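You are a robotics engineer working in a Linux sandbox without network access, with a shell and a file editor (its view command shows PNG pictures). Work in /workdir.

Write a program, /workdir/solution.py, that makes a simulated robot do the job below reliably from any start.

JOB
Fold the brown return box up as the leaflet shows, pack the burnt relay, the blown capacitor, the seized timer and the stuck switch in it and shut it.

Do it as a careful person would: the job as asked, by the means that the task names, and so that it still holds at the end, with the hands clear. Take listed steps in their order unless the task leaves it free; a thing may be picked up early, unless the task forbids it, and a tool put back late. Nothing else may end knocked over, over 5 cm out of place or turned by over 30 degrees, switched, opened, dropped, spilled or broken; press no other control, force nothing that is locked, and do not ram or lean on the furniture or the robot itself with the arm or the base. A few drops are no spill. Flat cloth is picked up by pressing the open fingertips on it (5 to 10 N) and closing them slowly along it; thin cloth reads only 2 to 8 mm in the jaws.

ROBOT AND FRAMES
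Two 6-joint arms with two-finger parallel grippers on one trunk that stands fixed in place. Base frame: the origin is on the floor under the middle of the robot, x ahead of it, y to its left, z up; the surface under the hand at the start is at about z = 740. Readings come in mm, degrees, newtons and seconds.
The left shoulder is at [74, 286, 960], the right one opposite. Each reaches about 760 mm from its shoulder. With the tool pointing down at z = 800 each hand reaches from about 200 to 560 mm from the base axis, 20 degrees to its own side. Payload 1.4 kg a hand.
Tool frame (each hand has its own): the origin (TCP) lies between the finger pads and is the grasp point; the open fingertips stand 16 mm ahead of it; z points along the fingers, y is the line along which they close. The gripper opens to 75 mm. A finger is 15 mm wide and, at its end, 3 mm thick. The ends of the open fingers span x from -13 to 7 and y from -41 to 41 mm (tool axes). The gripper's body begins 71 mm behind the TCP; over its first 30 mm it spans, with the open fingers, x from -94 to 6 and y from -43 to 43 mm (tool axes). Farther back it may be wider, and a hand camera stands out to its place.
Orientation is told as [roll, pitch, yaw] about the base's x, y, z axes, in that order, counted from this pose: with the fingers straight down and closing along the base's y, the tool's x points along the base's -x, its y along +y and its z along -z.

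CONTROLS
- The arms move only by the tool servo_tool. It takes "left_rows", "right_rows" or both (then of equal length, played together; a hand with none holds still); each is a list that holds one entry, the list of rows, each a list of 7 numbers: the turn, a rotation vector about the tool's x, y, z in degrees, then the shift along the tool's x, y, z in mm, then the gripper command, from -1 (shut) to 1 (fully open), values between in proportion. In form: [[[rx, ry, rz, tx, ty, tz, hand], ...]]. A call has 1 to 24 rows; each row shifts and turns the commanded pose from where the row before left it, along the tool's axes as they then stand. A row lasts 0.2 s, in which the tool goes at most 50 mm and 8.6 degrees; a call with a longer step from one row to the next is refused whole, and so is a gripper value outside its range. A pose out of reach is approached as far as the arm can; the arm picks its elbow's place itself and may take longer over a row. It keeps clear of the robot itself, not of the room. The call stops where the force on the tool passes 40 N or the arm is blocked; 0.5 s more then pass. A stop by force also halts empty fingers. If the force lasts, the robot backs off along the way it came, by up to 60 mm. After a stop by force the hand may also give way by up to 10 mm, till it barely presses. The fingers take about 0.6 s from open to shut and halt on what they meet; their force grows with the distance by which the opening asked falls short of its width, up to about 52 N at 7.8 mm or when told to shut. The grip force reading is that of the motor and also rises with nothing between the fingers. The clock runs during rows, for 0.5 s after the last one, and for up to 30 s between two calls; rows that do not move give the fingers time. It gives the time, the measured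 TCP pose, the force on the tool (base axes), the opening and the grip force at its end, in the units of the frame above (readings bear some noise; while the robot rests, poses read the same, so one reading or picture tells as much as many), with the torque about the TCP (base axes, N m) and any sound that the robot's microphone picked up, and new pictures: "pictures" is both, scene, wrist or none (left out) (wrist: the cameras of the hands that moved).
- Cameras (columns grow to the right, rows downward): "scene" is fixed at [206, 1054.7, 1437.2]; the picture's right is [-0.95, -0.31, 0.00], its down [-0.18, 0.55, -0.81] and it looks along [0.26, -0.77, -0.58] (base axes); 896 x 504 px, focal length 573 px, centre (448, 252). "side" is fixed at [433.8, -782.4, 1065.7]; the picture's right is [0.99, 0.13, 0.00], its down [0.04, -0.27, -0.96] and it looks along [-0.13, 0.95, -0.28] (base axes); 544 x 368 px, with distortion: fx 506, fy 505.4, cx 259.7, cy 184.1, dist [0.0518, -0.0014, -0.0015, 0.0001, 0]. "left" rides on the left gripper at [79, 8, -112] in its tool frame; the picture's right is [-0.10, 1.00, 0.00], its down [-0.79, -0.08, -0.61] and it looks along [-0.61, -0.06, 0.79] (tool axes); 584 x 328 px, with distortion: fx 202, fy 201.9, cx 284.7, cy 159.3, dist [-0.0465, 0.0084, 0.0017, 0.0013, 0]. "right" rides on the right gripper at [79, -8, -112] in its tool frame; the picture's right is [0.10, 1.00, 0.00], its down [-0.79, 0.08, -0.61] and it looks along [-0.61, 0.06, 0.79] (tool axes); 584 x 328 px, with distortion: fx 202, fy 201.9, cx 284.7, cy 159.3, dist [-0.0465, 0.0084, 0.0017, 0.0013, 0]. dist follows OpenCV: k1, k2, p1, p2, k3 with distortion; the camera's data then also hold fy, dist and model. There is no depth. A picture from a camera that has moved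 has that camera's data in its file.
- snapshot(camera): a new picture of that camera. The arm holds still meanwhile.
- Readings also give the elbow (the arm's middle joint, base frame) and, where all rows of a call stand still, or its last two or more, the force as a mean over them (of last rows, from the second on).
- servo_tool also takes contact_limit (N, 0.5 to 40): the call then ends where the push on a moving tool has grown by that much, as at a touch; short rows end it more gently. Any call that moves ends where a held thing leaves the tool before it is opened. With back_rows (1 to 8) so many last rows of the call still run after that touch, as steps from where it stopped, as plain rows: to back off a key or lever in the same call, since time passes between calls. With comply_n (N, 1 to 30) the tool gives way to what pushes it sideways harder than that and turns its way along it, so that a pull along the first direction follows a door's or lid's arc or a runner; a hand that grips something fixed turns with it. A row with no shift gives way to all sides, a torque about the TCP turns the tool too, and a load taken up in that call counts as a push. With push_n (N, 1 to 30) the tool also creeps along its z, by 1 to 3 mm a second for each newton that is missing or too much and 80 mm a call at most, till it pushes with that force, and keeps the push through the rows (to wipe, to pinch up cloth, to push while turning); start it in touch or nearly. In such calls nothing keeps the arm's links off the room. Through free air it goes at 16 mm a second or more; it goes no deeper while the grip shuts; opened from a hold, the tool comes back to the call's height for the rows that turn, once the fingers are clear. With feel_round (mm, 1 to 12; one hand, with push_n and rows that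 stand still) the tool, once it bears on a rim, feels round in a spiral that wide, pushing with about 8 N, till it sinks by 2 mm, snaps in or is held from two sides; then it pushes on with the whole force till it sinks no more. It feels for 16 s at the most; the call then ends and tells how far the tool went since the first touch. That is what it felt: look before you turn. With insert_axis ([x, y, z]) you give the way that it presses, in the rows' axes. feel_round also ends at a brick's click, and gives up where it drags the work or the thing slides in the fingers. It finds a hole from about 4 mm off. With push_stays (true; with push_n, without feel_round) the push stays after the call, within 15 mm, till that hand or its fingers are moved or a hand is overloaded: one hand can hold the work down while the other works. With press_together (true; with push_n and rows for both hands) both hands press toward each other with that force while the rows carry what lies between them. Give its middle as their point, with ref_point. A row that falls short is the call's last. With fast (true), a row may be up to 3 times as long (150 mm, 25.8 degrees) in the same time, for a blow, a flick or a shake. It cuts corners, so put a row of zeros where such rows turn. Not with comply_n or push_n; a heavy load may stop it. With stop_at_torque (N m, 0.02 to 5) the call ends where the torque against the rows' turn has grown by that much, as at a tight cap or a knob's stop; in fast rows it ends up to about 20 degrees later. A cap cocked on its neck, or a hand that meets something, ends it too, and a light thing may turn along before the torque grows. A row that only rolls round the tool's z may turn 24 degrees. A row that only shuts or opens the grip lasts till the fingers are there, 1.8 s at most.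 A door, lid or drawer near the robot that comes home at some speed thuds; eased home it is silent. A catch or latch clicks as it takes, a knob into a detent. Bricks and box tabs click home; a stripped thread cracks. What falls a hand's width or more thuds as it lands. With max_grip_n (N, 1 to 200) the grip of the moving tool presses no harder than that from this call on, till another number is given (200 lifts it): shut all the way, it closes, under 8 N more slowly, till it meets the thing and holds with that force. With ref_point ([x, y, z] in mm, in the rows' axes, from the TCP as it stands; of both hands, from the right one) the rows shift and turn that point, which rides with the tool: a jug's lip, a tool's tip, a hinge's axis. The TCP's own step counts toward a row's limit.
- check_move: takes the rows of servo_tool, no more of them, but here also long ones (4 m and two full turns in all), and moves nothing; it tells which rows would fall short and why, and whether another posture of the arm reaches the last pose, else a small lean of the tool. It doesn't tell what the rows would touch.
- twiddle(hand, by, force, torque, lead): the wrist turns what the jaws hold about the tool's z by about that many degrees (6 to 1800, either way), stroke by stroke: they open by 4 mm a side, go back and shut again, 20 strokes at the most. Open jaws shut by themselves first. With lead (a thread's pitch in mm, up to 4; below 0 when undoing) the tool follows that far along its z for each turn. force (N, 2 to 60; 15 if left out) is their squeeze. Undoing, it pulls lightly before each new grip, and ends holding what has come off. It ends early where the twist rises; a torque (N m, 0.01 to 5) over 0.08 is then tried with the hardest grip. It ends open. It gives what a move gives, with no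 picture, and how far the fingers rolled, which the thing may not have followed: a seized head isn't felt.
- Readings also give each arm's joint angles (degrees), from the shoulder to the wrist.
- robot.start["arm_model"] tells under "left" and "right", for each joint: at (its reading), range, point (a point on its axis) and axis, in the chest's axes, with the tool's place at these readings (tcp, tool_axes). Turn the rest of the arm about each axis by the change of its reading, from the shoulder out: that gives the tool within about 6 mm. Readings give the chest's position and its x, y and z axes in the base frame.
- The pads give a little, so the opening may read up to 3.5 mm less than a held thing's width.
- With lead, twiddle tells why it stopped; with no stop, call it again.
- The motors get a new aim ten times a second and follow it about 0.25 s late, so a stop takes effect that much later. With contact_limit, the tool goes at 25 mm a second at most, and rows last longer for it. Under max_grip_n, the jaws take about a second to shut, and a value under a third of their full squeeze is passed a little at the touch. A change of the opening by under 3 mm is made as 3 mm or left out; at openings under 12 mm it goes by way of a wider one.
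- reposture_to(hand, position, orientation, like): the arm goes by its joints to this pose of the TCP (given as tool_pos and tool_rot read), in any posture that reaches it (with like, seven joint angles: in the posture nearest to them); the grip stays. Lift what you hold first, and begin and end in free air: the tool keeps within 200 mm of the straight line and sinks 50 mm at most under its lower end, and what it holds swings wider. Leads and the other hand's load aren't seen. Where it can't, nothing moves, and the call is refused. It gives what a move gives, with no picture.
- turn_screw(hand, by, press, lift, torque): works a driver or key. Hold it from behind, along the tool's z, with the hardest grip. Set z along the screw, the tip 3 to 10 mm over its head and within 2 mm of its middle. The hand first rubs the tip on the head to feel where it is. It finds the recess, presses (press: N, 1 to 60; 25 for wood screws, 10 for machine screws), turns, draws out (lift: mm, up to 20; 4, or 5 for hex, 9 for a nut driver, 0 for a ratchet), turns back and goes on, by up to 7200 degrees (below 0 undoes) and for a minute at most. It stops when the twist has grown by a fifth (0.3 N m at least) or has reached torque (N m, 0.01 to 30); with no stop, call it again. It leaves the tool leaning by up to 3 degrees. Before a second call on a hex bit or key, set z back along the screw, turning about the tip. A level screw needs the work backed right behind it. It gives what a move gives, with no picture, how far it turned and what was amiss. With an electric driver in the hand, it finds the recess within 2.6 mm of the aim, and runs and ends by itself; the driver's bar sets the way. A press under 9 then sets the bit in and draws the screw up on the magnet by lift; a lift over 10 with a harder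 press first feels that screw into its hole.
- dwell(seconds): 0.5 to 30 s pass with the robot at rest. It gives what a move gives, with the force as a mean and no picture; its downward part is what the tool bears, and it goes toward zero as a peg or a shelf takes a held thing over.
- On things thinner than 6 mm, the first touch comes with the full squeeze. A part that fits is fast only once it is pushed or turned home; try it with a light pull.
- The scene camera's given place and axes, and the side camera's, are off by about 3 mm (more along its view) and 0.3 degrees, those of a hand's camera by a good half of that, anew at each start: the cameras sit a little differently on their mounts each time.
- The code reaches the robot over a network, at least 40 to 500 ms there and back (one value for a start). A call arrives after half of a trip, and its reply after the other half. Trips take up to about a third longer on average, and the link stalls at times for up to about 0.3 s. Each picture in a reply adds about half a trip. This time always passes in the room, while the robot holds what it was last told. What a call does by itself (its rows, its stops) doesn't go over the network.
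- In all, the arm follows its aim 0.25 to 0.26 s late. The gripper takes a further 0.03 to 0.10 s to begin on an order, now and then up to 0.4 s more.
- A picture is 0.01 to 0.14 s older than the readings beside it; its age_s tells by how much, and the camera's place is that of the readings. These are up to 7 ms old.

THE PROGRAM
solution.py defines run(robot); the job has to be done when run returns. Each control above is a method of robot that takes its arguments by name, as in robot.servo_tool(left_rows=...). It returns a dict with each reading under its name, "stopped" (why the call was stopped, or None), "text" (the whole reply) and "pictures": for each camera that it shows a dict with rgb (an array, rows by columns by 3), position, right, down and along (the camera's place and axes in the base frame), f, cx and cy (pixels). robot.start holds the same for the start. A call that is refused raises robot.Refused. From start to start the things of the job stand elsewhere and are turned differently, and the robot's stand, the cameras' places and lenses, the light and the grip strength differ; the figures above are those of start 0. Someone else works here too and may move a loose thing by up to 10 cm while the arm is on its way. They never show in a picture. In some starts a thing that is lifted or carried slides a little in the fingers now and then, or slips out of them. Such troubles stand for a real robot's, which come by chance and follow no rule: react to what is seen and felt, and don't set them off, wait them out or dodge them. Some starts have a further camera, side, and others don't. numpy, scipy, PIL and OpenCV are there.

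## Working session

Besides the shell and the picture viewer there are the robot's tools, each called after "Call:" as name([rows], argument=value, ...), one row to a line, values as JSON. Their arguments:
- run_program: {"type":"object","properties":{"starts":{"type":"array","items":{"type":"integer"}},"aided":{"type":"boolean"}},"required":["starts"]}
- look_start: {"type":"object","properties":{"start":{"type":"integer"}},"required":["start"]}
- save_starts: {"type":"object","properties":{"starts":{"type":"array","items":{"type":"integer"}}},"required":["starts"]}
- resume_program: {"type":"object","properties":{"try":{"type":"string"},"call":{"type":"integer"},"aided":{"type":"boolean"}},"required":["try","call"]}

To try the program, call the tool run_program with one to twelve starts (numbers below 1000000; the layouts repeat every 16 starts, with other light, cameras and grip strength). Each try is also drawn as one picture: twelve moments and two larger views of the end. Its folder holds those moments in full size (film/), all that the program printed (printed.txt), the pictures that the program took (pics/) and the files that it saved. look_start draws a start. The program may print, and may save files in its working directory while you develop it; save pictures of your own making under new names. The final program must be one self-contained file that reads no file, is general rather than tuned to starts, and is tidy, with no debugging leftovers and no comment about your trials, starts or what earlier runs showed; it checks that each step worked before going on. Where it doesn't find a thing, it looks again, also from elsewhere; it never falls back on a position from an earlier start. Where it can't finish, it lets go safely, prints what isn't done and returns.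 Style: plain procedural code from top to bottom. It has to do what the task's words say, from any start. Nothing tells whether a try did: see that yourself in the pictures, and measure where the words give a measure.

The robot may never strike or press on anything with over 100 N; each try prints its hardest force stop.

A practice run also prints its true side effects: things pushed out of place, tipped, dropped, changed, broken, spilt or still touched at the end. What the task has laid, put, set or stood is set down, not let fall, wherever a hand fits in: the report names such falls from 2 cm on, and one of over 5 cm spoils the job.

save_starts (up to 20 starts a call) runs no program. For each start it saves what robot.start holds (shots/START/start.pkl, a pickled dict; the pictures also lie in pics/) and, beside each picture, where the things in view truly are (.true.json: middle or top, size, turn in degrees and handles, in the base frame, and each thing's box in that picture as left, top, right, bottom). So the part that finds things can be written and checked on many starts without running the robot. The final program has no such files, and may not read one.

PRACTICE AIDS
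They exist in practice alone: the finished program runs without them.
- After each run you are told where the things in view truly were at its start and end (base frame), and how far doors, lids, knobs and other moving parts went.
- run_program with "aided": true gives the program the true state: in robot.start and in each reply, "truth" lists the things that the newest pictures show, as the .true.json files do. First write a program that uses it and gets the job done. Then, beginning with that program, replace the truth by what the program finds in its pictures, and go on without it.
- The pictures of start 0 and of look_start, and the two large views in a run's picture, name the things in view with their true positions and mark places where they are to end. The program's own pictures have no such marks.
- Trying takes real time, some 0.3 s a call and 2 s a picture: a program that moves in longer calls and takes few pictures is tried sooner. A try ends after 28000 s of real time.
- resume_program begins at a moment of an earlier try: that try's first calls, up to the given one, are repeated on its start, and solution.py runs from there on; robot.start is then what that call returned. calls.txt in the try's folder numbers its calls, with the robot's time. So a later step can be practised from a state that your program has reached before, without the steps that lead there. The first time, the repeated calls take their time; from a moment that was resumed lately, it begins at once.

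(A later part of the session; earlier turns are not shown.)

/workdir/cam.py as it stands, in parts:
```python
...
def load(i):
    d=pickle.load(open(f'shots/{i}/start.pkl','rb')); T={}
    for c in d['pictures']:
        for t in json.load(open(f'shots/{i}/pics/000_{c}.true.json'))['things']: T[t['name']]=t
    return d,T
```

View /workdir/v/sh.png

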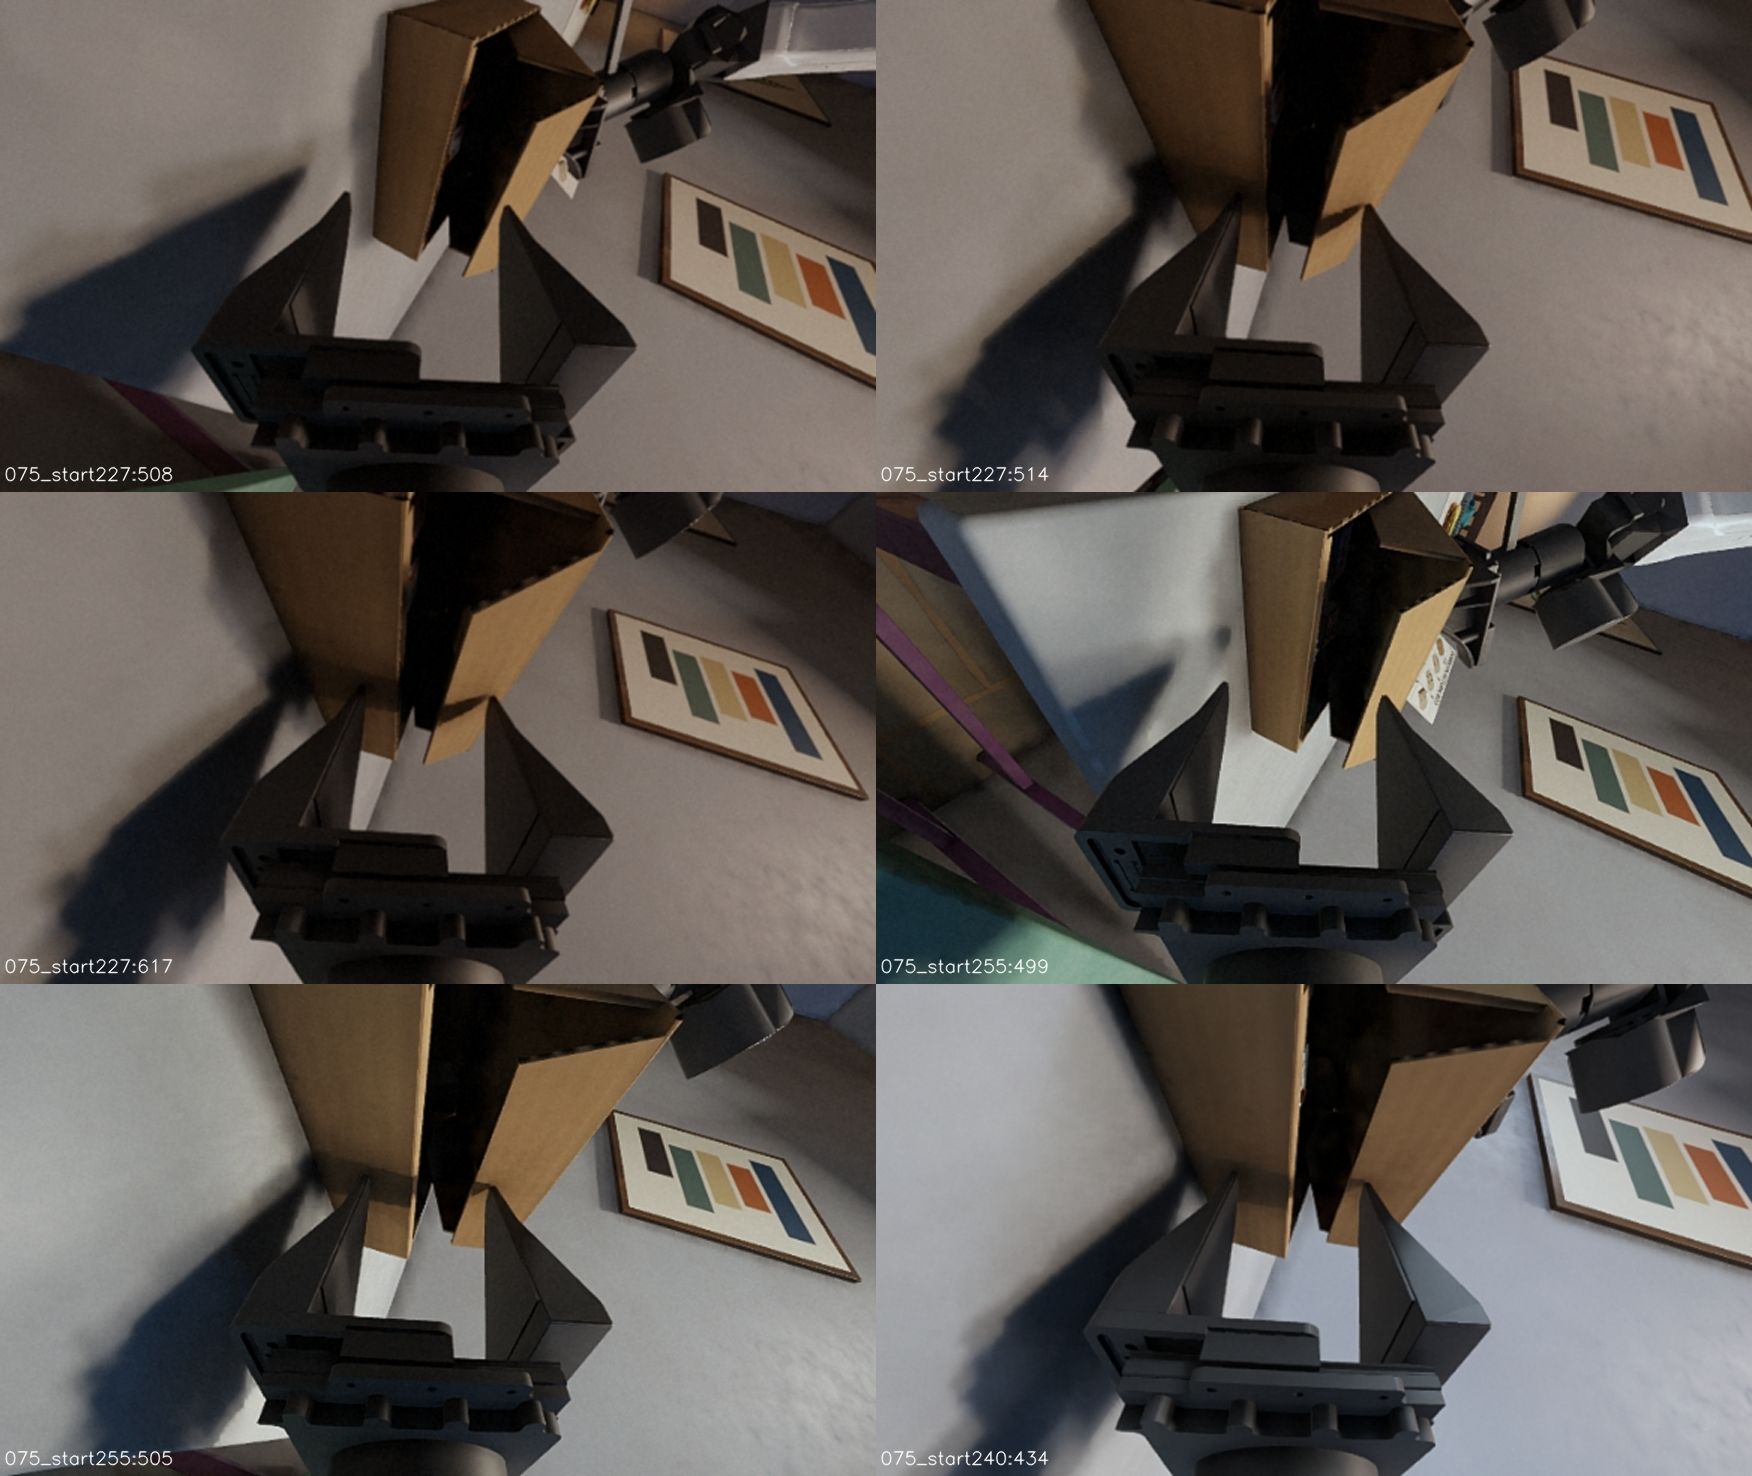

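```bash
cd /workdir && cat runs/075_start227/pics/685_right.json | head -c 600; echo; tail -5 runs/075_start227/calls.txt | cut -c1-300; ls runs/075_start227 | head -30 | tr '\n' ' '; grep -c . runs/075_start227/calls.txt; sed -n 508,514p runs/075_start227/calls.txt | cut -c1-400; sed -n 1,60p p/b_see.py
```

```text
{"position": [287.8, -438.4, 879.2], "right": [-0.0692, 0.5758, 0.8147], "down": [0.5008, -0.6862, 0.5275], "along": [0.8628, 0.4445, -0.2408], "f": 202.0, "cx": 284.7, "cy": 159.3, "fy": 201.9, "dist": [-0.0465, 0.0084, 0.0017, 0.0013, 0], "model": "radial", "age_s": 0.055}
626 1248.2 s servo_tool
627 1254.0 s servo_tool
628 1256.9 s servo_tool
629 1257.0 s snapshot
630 1266.5 s servo_tool
calls.txt film film.png log.txt pics printed.txt shot003.pkl shot005.pkl shot013.pkl shot015.pkl shot023.pkl shot025.pkl shot033.pkl shot035.pkl shot042.pkl shot045.pkl shot049.pkl shot051.pkl shot055.pkl shot057.pkl shot061.pkl shot064.pkl shot068.pkl shot071.pkl shot075.pkl shot077.pkl shot079.pkl shot086.pkl shot088.pkl shot090.pkl 630
508 974.0 s snapshot
509 978.9 s servo_tool
510 980.1 s servo_tool
511 981.3 s servo_tool
512 982.6 s servo_tool
513 983.8 s servo_tool
514 984.0 s snapshot


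# ---------------------------------------------------------------- the blank

def block(u0, u1, v0, v1):
    return [(u0, v0), (u1, v0), (u1, v1), (u0, v1)]


def list_panels():
    """Name, parent, a point of the crease, the way out from it and the outline, all as it lies flat."""
    panels = [('floor', None, (0, 0), (0, 1), block(-91.5, 91.5, -81.5, 81.5)),
              ('front wall', 'floor', (0, -81.7), (0, -1), block(-92.5, 92.5, -130.8, -81.7)),
              ('wall top', 'front wall', (0, -130.8), (0, -1), block(-88, 88, -137.4, -130.8)),
              ('inner wall', 'wall top', (0, -137.4), (0, -1), block(-86.5, 86.5, -183.5, -137.4)),
              ('back wall', 'floor', (0, 81.5), (0, 1), block(-90, 90, 81.5, 130.4)),
              ('lid', 'back wall', (0, 130.4), (0, 1), block(-86.7, 86.7, 130.4, 283.7)),
              ('flap', 'lid', (0, 283.7), (0, 1), [(-82, 283.7), (82, 283.7), (70, 324), (-70, 324)])]
    for side, s in SIGN.items():
        for name, parent, (u, v), (du, dv), outline in (
                ('side', 'floor', (91.5, 0), (1, 0), block(91.5, 140.5, -78.3, 78.3)),
                ('front ear', side + ' side', (0, -78.3), (0, -1), [(95.5, -137), (129, -137), (138.5, -119),
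                                                                    (138.5, -78.3), (95.5, -78.3)]),
                ('back ear', side + ' side', (0, 78.3), (0, 1), [(94.5, 78.3), (139, 78.3), (139, 115),
                                                                 (128, 134), (94.5, 134)]),
                ('wing', 'lid', (86.7, 0), (1, 0), [(86.7, 136), (104, 145), (118, 161), (128.5, 182),
                                                    (128.5, 260), (86.7, 276)])):
            panels.append((side + ' ' + name, parent, (s * u, v), (s * du, dv),
                           [(s * a, b) for a, b in outline[::s]]))
    return panels


def list_edges():
    """Points along all outlines with their panel and direction, and each outline as half planes."""
    owner, points, along, fences = [], [], [], np.zeros((len(PANELS), 8, 3))
    for k, panel in enumerate(PANELS):
        corners = np.c_[panel[4], np.zeros(len(panel[4]))]
        for j, (a, b) in enumerate(zip(corners, np.roll(corners, -1, 0))):
            n = max(1, round(np.linalg.norm(b - a) / 7))
            out = np.cross(unit(b - a), UP)
            fences[k, j] = out[0], out[1], -out @ a
            owner += [k] * n
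            points += [a + (b - a) * (i + 0.5) / n for i in range(n)]
            along += [unit(b - a)] * n
    return np.array(owner), np.array(points), np.array(along), fences


def line_of(name):
    """A panel and all that it hangs on."""
    return [] if name is None else [name] + line_of(PANELS[NAMES.index(name)][1])


PANELS = list_panels()
NAMES = [panel[0] for panel in PANELS]
OWNER, EDGE, EDGE_WAY, FENCES = list_edges()
HANGS_ON = np.array([[other in line_of(name) for other in NAMES] for name in NAMES])
CREASE = np.array([(*panel[2], 0) for panel in PANELS], float)
AXIS = np.cross([(*panel[3], 0) for panel in PANELS], UP)
FOLDS = 6       # a fit's figures: x, y, z of the box, the camera's turn, the box's heading, the folds
```

```bash
cd /workdir && cat > t61.py <<'EOF'
import re,glob,sys,json,pickle,cv2,numpy as np
rows=[]
for a in sys.argv[1:]:
    t,n=a.split(':'); d='runs/075_start'+t
    cam,r,_=pickle.load(open('%s/shot%03d.pkl'%(d,int(n)),'rb')); p=np.array(r['pictures'][cam]['position']); rgb=r['pictures'][cam]['rgb']
    fs=sorted(glob.glob(d+'/pics/*_right.png'))
    k=[i for i,f in enumerate(fs) if np.abs(np.array(json.load(open(f[:-3]+'json'))['position'])-p).max()<0.15][-1]
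    ims=[]
    for f in fs[k+1:k+5]:
        im=cv2.resize(cv2.imread(f)[60:220,230:400],None,fx=2.5,fy=2.5,interpolation=cv2.INTER_CUBIC); im=np.clip(im*1.4,0,255).astype(np.uint8)
        cv2.putText(im,a+' '+f.split('/')[-1],(4,390),0,0.5,(255,255,255),1,cv2.LINE_AA); ims.append(im)
    rows.append(np.hstack(ims))
cv2.imwrite('v/mp.png',np.vstack(rows))
EOF
python3 t61.py 227:508 255:499 253:475 250:445
```

```text
(no output)
```

View /workdir/v/mp.png

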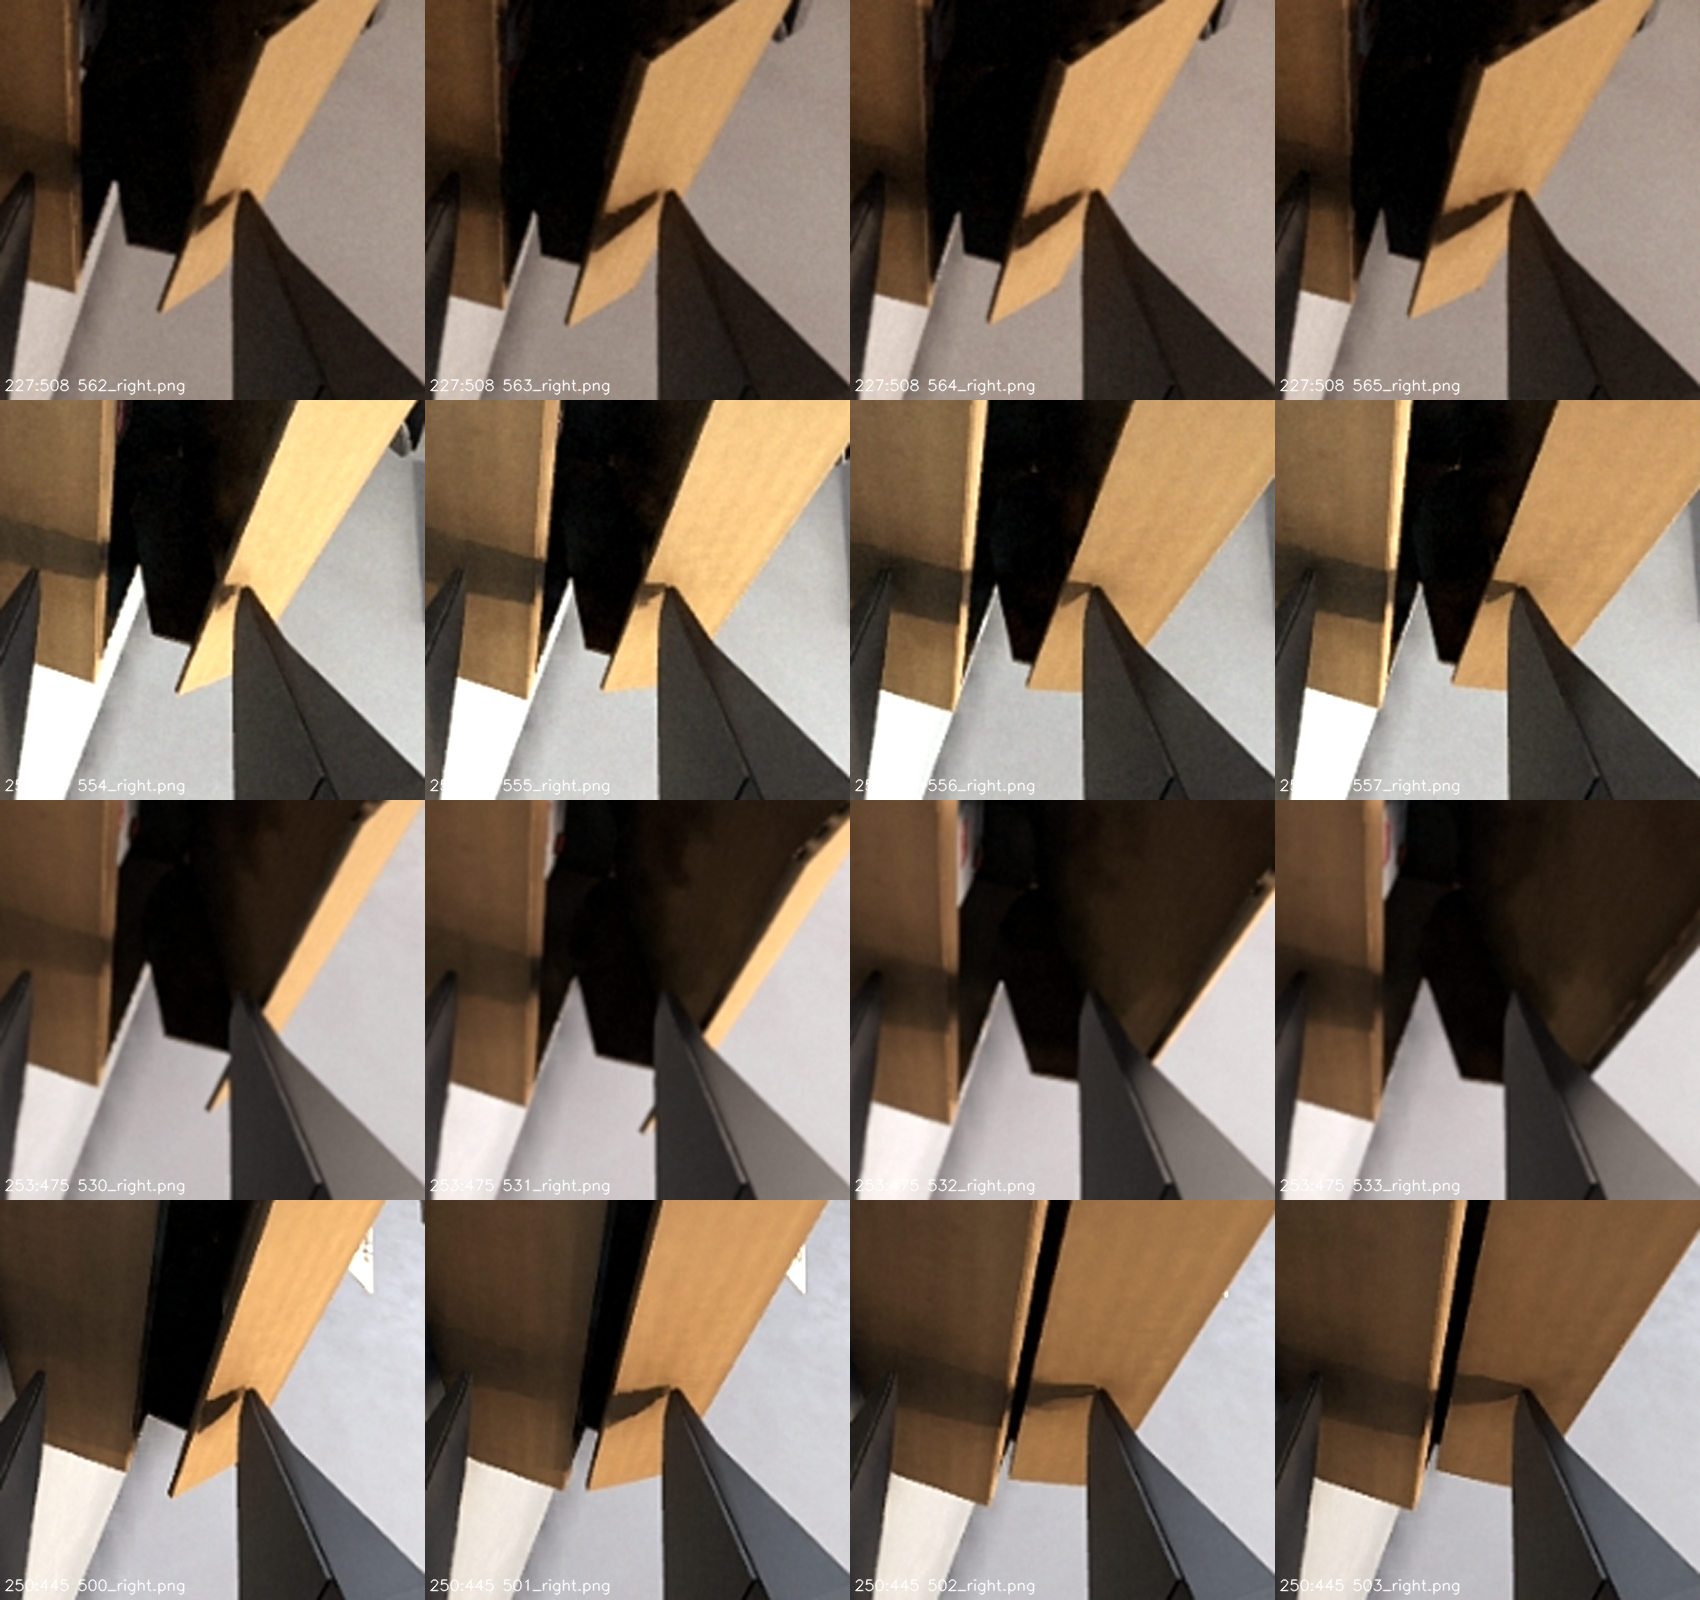

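```bash
cd /workdir; grep -h "shut_lid>fold_flap_in" runs/075*/log.txt | cut -c1-110 | awk '{print $5,$6}' | tr '\n' ';'; echo; grep -A1 -n '!!' runs/075_start249/log.txt | grep '!!' | cut -c1-260 | sed 's/^\([0-9]*\): */\1 /' | head -14; grep -c '!!' runs/075_start249/log.txt; grep "inspect>go" runs/075_start249/log.txt | awk '{print $1,$5,$6}' | tr '\n' ';' | cut -c1-2500; sed -n 60,135p p/b_see.py; cat vt.py
```

```text
R(-4,-91,74) e(-1,0,0);R(-1,-86,83) e(1,0,0);R(-1,-90,69) e(-0,0,2);R(0,-89,80) e(-1,-2,2);R(-2,-87,68) e(-2,-3,-0);R(5,-90,80) e(2,-4,-1);R(-4,-90,70) e(-2,0,-0);R(-4,-90,66) e(-1,-1,2);R(1,-95,69) e(2,-1,1);R(-1,-90,68) e(-2,-0,0);R(3,-96,70) e(1,-3,-1);R(3,-94,76) e(1,-4,1);R(-2,-91,75) e(1,0,-1);R(-1,-90,71) e(1,-0,-1);R(2,-97,68) e(0,-4,0);R(3,-91,84) e(-2,-4,-2);R(-4,-118,92) e(-6,-29,24);R(2,-92,71) e(1,-5,-1);R(2,-92,68) e(1,-5,1);R(2,-95,67) e(-0,-2,0);R(-3,-91,70) e(-2,-2,0);
0
2 R(357,20,98) e(-1,-0,3);9 R(354,21,97) e(0,-0,1);16 R(354,23,97) e(1,-1,1);26 R(250,32,95) e(-1,-1,-0);36 R(442,151,95) e(0,1,-0);46 R(200,-81,99) e(-2,-2,3);50 R(203,-86,100) e(-3,-1,4);54 R(202,-85,101) e(-3,1,5);58 R(202,-86,103) e(-3,1,7);62 R(202,-86,102) e(-3,0,6);66 R(201,-87,102) e(-4,-0,7);70 R(202,-85,103) e(-4,1,7);74 R(203,-86,102) e(-3,-1,6);78 R(202,-87,101) e(-3,-1,5);82 R(202,-87,102) e(-3,-1,7);86 R(203,-86,103) e(-2,0,7);90 R(202,-86,102) e(-3,-0,7);94 R(201,-86,103) e(-5,-0,7);98 R(202,-87,104) e(-3,-1,8);102 R(202,-87,102) e(-4,-0,6);106 R(202,-87,103) e(-3,-1,8);110 R(201,-86,103) e(-4,-0,7);114 R(201,-87,104) e(-4,-1,9);118 R(202,-86,105) e(-4,-0,9);122 R(201,-87,106) e(-4,-0,10);126 R(201,-88,104) e(-4,-1,8);130 R(197,-88,105) e(-4,-1,9);134 R(202,-87,105) e(-4,-1,10);138 R(203,-88,103) e(-3,-1,7);142 R(196,-88,106) e(-5,-1,10);151 R(217,-62,115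) e(-3,0,9);152 R(204,-85,106) e(-3,-0,11);156 R(203,-86,104) e(-3,-1,9);160 R(202,-86,105) e(-4,-0,10);164 R(196,-86,106) e(-6,0,11);174 R(455,173,102) e(-5,1,6);

def panel_frames(fit, pivot):
    """Turn and shift that take each panel from the flat blank to where a camera sees it."""
    turns = Rotation.from_rotvec(AXIS * np.radians(fit[FOLDS:])[:, None]).as_matrix()
    error = Rotation.from_rotvec(np.radians(fit[3:6])).as_matrix()
    R, t = [error @ turn(UP, fit[FOLDS] - 90)], [pivot + error @ (fit[:3] + 1.5 * UP - pivot)]
    for k in range(1, len(PANELS)):
        j = NAMES.index(PANELS[k][1])
        R.append(R[j] @ turns[k])
        t.append(t[j] + R[j] @ (CREASE[k] - turns[k] @ CREASE[k]))
    return np.array(R), np.array(t)


def first_hits(R, t, eye, rays):
    """The nearest panel on each ray (-1 for none) and how far off it is."""
    start = np.einsum('kji,kj->ki', R, eye - t)
    local = np.einsum('kji,nj->kni', R, rays)
    far = -start[:, None, 2] / (local[..., 2] + 1e-9)
    points = start[:, None] + far[..., None] * local
    points[..., 2] = 1
    far[((points @ FENCES.transpose(0, 2, 1)).max(2) > 0.4) | (far < 0)] = 1e6
    return np.where(far.min(0) < 1e6, far.argmin(0), -1), far.min(0)


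# ---------------------------------------------------------------- pictures

def project(view, points):
    """Column and row of points; far outside the picture for those that the camera cannot see."""
    d = np.asarray(points, float) - view.position
    z = d @ view.along
    x, y = d @ view.right / np.maximum(z, 1), d @ view.down / np.maximum(z, 1)
    r2 = np.minimum(x * x + y * y, 6)
    k1, k2, p1, p2, k3 = view.dist
    g = 1 + r2 * (k1 + r2 * (k2 + r2 * k3))
    x, y = x * g + 2 * p1 * x * y + p2 * (r2 + 2 * x * x), y * g + p1 * (r2 + 2 * y * y) + 2 * p2 * x * y
    pixels = np.stack([view.f * x + view.cx - 0.5, view.fy * y + view.cy - 0.5], -1)
    return np.where((z > 1)[..., None], np.clip(pixels, -9000, 9000), -9000).astype(np.float32)


def sample(view, image, points):
    """The image's values at a grid of points; 0 outside it."""
    return cv2.remap(image, project(view, points), None, cv2.INTER_LINEAR)


def robot_hulls(hand, margin):
    """Convex clouds of points that cover a hand and its arm."""
    p, R = read_pose(hand)
    _, _, at, _ = arm_pose(hand, joints(hand))
    half = opening(hand) / 2
    hulls = [[(x, s * (half + y), z) for x, z, thick in ((7, 17, 3), (-7, 17, 3), (9, -72, 26), (-82, -72, 26))
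              for y in (0, thick)] for s in (-1, 1)]
    hulls.append([(x, y, z) for x in (-96, 4) for y in (-52, 52) for z in (-65, -101)])
    hulls = [p + np.array(hull, float) @ R.T for hull in hulls]
    balls = unit([(x, y, z) for x in (-1, 0, 1) for y in (-1, 0, 1) for z in (-1, 0, 1) if x or y or z])
    hulls = [(hull[:, None] + margin * balls).reshape(-1, 3) for hull in hulls]
    if margin > 3:
        neck, eye = p + R @ [-44, 0, -115], p + R @ [85, 0, -122]
        for a, b, radius in ((neck, at[4], 42), (neck, eye, 16), (eye, eye, 26), (at[3], at[3], 55),
                             (at[3], at[2], 45), (at[2], at[1], 50), (at[1], at[0], 60)):
            hulls.append(np.vstack([a + (radius + margin) * balls, b + (radius + margin) * balls]))
    return hulls


def table_grid(x0, x1, y0, y1, step, height=0):
    x, y = np.meshgrid(np.arange(x0, x1, step), np.arange(y0, y1, step), indexing='ij')
    return np.stack([x, y, np.full(x.shape, TABLE + height)], -1)


def make_view(camera, picture):
    """A picture with its camera's data, and maps of what is free of the robot and what is card."""
    view = SimpleNamespace(camera=camera, **{'fy': picture['f'], 'dist': np.zeros(5), **picture})
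    view.pivot = tip(camera) if camera in HANDS else np.array(view.position, float)
    view.free = np.ones(view.rgb.shape[:2], np.float32)
    for hand in HANDS:
        for hull in robot_hulls(hand, 2 if hand == camera else 8):
            hull = hull[(hull - view.position) @ view.along > 25]
import numpy as np, cv2, pickle, time
def load_mod(files=('a_arm','b_see')):
    import types
    M=types.ModuleType('M'); exec(compile(''.join(open(f'/workdir/p/{f}.py').read() for f in files),'M','exec'),M.__dict__); return M
def draw(M,view,fit,scale=2,txt=''):
    im=cv2.resize(cv2.cvtColor(view.rgb,cv2.COLOR_RGB2BGR),None,fx=scale,fy=scale,interpolation=cv2.INTER_CUBIC)
    m=cv2.resize(view.free,None,fx=scale,fy=scale)<0.5; im[m,1]=np.minimum(255,im[m,1].astype(int)+25)
    e=M.visible_edges(view,fit)
    if len(e.rim):
        s=M.edge_strength(view,e,1).max(1)
        for p,r,k in zip(M.project(view,e.points),e.rim,s):
            c=((0,255,0) if r else (255,255,0)) if k>0.3 else ((0,0,255) if r else (255,0,255))
            cv2.circle(im,tuple(np.round((p+0.5)*scale-0.5).astype(int)),1,c,-1)
    cv2.putText(im,txt,(4,im.shape[0]-8),cv2.FONT_HERSHEY_SIMPLEX,0.45,(255,255,255),1,cv2.LINE_AA)
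    return im
np.set_printoptions(precision=1,suppress=True,linewidth=200)
def shot(M,d,n):
    cam,r,st=pickle.load(open(f'/workdir/runs/{d}/shot{int(n):03d}.pkl','rb'))
    vars(M.S).update({'whites':{c:[] for c in ('scene','left','right')},'attempt':0,'former':st['fit'],'camera':'scene','compared':set(),'offset':{c:np.zeros(3) for c in ('scene','left','right')},**st}); M.S.reply=r
    return M.make_view(cam,r['pictures'][cam]),{t['name']:t for t in r.get('truth') or []}
ALL=('a_arm','b_see','c_look','d_parts','e_fold')
```

```bash
cd /workdir && for s in 249 227 255 240 231; do for h in L R; do echo -n "$s $h: "; grep "rest>go" runs/075_start$s/log.txt | grep " $h(" | awk '{print $1,$6}' | sed 's/e(.*,\(.*\))/\1/' | tr '\n' ';' | cut -c1-300; echo; done; done; sed -n 135,160p p/b_see.py; sed -n '60,75p' runs/075_start249/log.txt | cut -c1-200
```

```text
249 L: 1 0;192 0;242 -0;273 -2;304 -1;335 -2;

249 R: 148 6;149 7;185 9;201 7;243 8;274 7;305 10;336 8;

227 L: 1 -0;62 0;244 1;288 9;289 9;334 9;335 9;360 9;395 7;455 8;524 7;525 8;577 6;627 9;

227 R: 43 -0;69 1;528 -1;580 -1;630 0;

255 L: 1 1;32 -1;62 0;83 -0;84 1;98 2;261 -2;305 12;306 12;350 14;351 13;376 12;410 15;515 13;516 14;

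255 R: 22 -0;59 1;75 0;91 2;519 0;

240 L: 1 -1;81 1;219 2;262 12;263 12;304 12;305 13;330 13;364 13;444 13;445 13;

240 R: 74 -1;448 0;

231 L: 1 -0;45 -0;59 -1;73 1;86 -1;99 1;112 2;125 0;138 -0;151 -1;164 -1;177 -0;196 -2;214 -1;271 -1;286 -2;304 -2;452 -1;494 11;495 12;536 12;565 11;599 11;708 12;709 11;

231 R: 36 -1;37 -1;50 -2;51 -1;64 -1;65 -1;78 -2;91 -0;104 -1;117 -1;130 -1;143 -2;156 -1;169 -2;188 -1;206 -2;237 -1;278 -0;305 -1;712 2;

            hull = hull[(hull - view.position) @ view.along > 25]
            if len(hull) > 2:
                cv2.fillConvexPoly(view.free, cv2.convexHull(project(view, hull).astype(np.int32)), 0)
    rgb = cv2.GaussianBlur(view.rgb.astype(np.float32), (0, 0), 0.7)
    grid = table_grid(300, 720, -450, 300, 6)
    seen = sample(view, rgb, grid)[sample(view, view.free, grid) > 0.99]
    seen = seen if len(seen) > 200 else rgb.reshape(-1, 3)
    warmth = (seen[:, 0] - seen[:, 2]) / (seen[:, 0] + seen[:, 2] + 12)
    grey = seen[warmth < max(0.1, np.percentile(warmth, 10))]
    S.whites[camera].append(np.median(grey[grey.sum(1) >= np.median(grey.sum(1))], 0))
    view.colour = rgb / np.median(S.whites[camera], 0)
    red, blue = view.colour[..., 0], view.colour[..., 2]
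    view.card = np.clip(((red - blue) / (red + blue + 0.08) - 0.03) / 0.12, 0, 1)
    view.light = np.log(view.colour.mean(2) + 0.08)
    return view


def take_view(camera):
    return make_view(camera, S.robot.snapshot(camera=camera)['pictures'][camera])


# ---------------------------------------------------------------- fitting the box to a picture

def visible_edges(view, fit):
    """The outline points that a view should show. Their normals are a pixel long and point off the card."""
    R, t = panel_frames(fit, view.pivot)
45 400/112 put_down>release r5 R(610,289,58) e(0,-2,-4) F(1,0,-1) o49 
46 416/118 inspect>go r24 R(200,-81,99) e(-2,-2,3) F(2,-0,-0) o75 
47     park_parts>inspect right TRUE  box(347,311,741,-7 t0)
        PARTS cap(201,116,83) | TRUE rel(203,123,750,79,0) cap(554,-332,750,-2,0) tim(620,-257,751,-5,0) swi(622,-331,750,88,0)
48 430/122 hover>go r12 R(208,-121,51) e(-2,-1,5) F(0,1,1) o75 
49     take_part>hover right TRUE  box(347,311,741,-7 t0)
        PARTS par(247,137,83) | TRUE rel(203,123,750,79,0) cap(554,-332,750,-2,0) tim(620,-257,751,-5,0) swi(622,-331,750,88,0)
50 442/127 inspect>go r14 R(203,-86,100) e(-3,-1,4) F(-1,-0,1) o75 
51     park_parts>inspect right TRUE  box(347,311,741,-7 t0)
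        PARTS cap(200,116,81) | TRUE rel(203,123,750,79,0) cap(554,-332,750,-2,0) tim(620,-257,751,-5,0) swi(622,-331,750,88,0)
52 455/131 hover>go r12 R(208,-122,52) e(-1,-1,5) F(3,-1,0) o75 
53     take_part>hover right TRUE  box(347,311,741,-7 t0)
        PARTS par(254,124,81) | TRUE rel(203,123,750,79,0) cap(554,-332,750,-2,0) tim(620,-257,751,-5,0) swi(622,-331,750,88,0)
54 466/135 inspect>go r14 R(202,-85,101) e(-3,1,5) F(-1,0,1) o75 
55     park_parts>inspect right TRUE  box(347,311,741,-7 t0)
        PARTS cap(200,115,81) | TRUE rel(203,123,750,79,0) cap(554,-332,750,-2,0) tim(620,-257,751,-5,0) swi(622,-331,750,88,0)
```

```bash
cd /workdir && grep -E "^[0-9]+ .*(go|go_both|unpin|pin) r[0-9]+ L" runs/075_start255/log.txt | awk '$1>225' | cut -c1-110 | head -50; grep -A1 -E "^(26[0-9]|27[0-9]|28[0-9]|29[0-9]|30[0-6]) " runs/075_start255/log.txt | grep '!!' | cut -c1-200
```

```text
231 1679/481 poise>go_both r8 L(-40,-25,63) e(2,0,0) F(1,2,0) o20 R(114,107,79) e(-2,-1,3) F(-0,1,0) o50 
233 1688/484 fold_ear>pin r11 L(-43,-18,2) e(37,27,39) F(1,0,15) o0 
245 1813/512 fold_ear>unpin r8 L(-54,-30,95) e(-1,1,-5) F(1,1,-1) o0 
246 1817/514 poise>go_both r8 L(-115,105,80) e(3,-1,4) F(1,0,1) o50 R(43,-24,68) e(1,1,5) F(1,-2,2) o30 
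261 1982/553 rest>go r22 L(-422,-179,185) e(4,-0,-2) F(1,-2,-1) o15 
278 2086/584 poise>go_both r24 L(-8,18,103) e(2,2,0) F(-4,4,0) o0 R(-5,-199,100) e(-2,-1,-2) F(0,1,-0) o15 
279 2089/585 poise>go_both r2 L(-7,17,76) e(3,1,3) F(-3,3,1) o0 R(-2,-214,72) e(-2,-2,1) F(-1,1,0) o0 
281 2101/590 stand_front>pin r17 L(-11,16,-2) e(39,-65,89) F(-1,2,19) o0 
304 2256/630 seat_tabs>unpin r10 L(-17,14,93) e(-3,4,-13) F(0,-0,-0) o0 
305 2265/636 rest>go r24 L(-145,578,206) e(-0,-4,12) F(-0,-0,-0) o0 
306 2267/637 rest>go r2 L(-192,587,202) e(-1,-3,12) F(2,-0,0) o0 
331 2399/684 poise>go_both r23 L(-17,190,90) e(-3,-2,2) F(-3,-7,1) o0 R(154,222,68) e(-3,2,1) F(-0,-1,-0) o0 
337 2426/695 start_on_lid>pin r18 L(-13,190,-1) e(35,53,90) F(-4,-0,21) o0 R(107,216,1) e(-7,17,32) F(-0,-0,5)
347 2473/710 fold_wing>unpin r10 L(-15,184,94) e(-4,-5,-7) F(-1,-0,-2) o0 
348 2476/712 look_from_lid>go r3 L(-1,158,101) e(-1,-2,-4) F(3,5,0) o0 
350 2489/718 rest>go r24 L(-433,-15,219) e(4,-3,14) F(-0,2,1) o0 
351 2490/719 rest>go r2 L(-446,-90,206) e(5,-3,13) F(-1,1,0) o0 
359 2533/734 poise>go_both r14 L(-162,222,75) e(-5,2,8) F(0,0,1) o0 R(12,192,88) e(-3,0,0) F(-0,-1,-1) o0 
376 2638/765 rest>go r19 L(-490,53,202) e(1,-1,12) F(1,1,1) o0 
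384 2700/783 poise>go_both r17 L(-2,356,74) e(-2,5,8) F(0,-1,1) o0 R(0,191,91) e(0,-1,3) F(-2,-0,1) o9 
398 2765/807 look_from_lid>go r3 L(-2,265,128) e(-2,0,3) F(-1,2,-1) o0 
400 2774/811 poise>go_both r10 L(-1,351,99) e(-1,1,9) F(0,-1,1) o0 R(-0,8,80) e(-0,3,2) F(0,0,1) o0 
410 2848/837 rest>go r19 L(-173,579,206) e(0,-2,15) F(1,0,1) o0 
462 3130/937 stand_back>go_both r12 L(-1,354,62) e(-1,4,7) F(-0,-0,0) o75 R(-1,-140,76) e(-1,-0,1) F(2,0,0) o3
515 3577/1034 rest>go r24 L(-112,591,203) e(1,-3,13) F(2,2,1) o75 
516 3579/1035 rest>go r1 L(-146,603,203) e(-0,-2,14) F(-1,0,-0) o55 
      !! ['stopped in row 3 (right hand): the held thing left the tool; the commanded pose is now the measured one']
      !! ['stopped in row 2 (right hand): the held thing left the tool; the commanded pose is now the measured one']
      !! ['heard: click, click']
```

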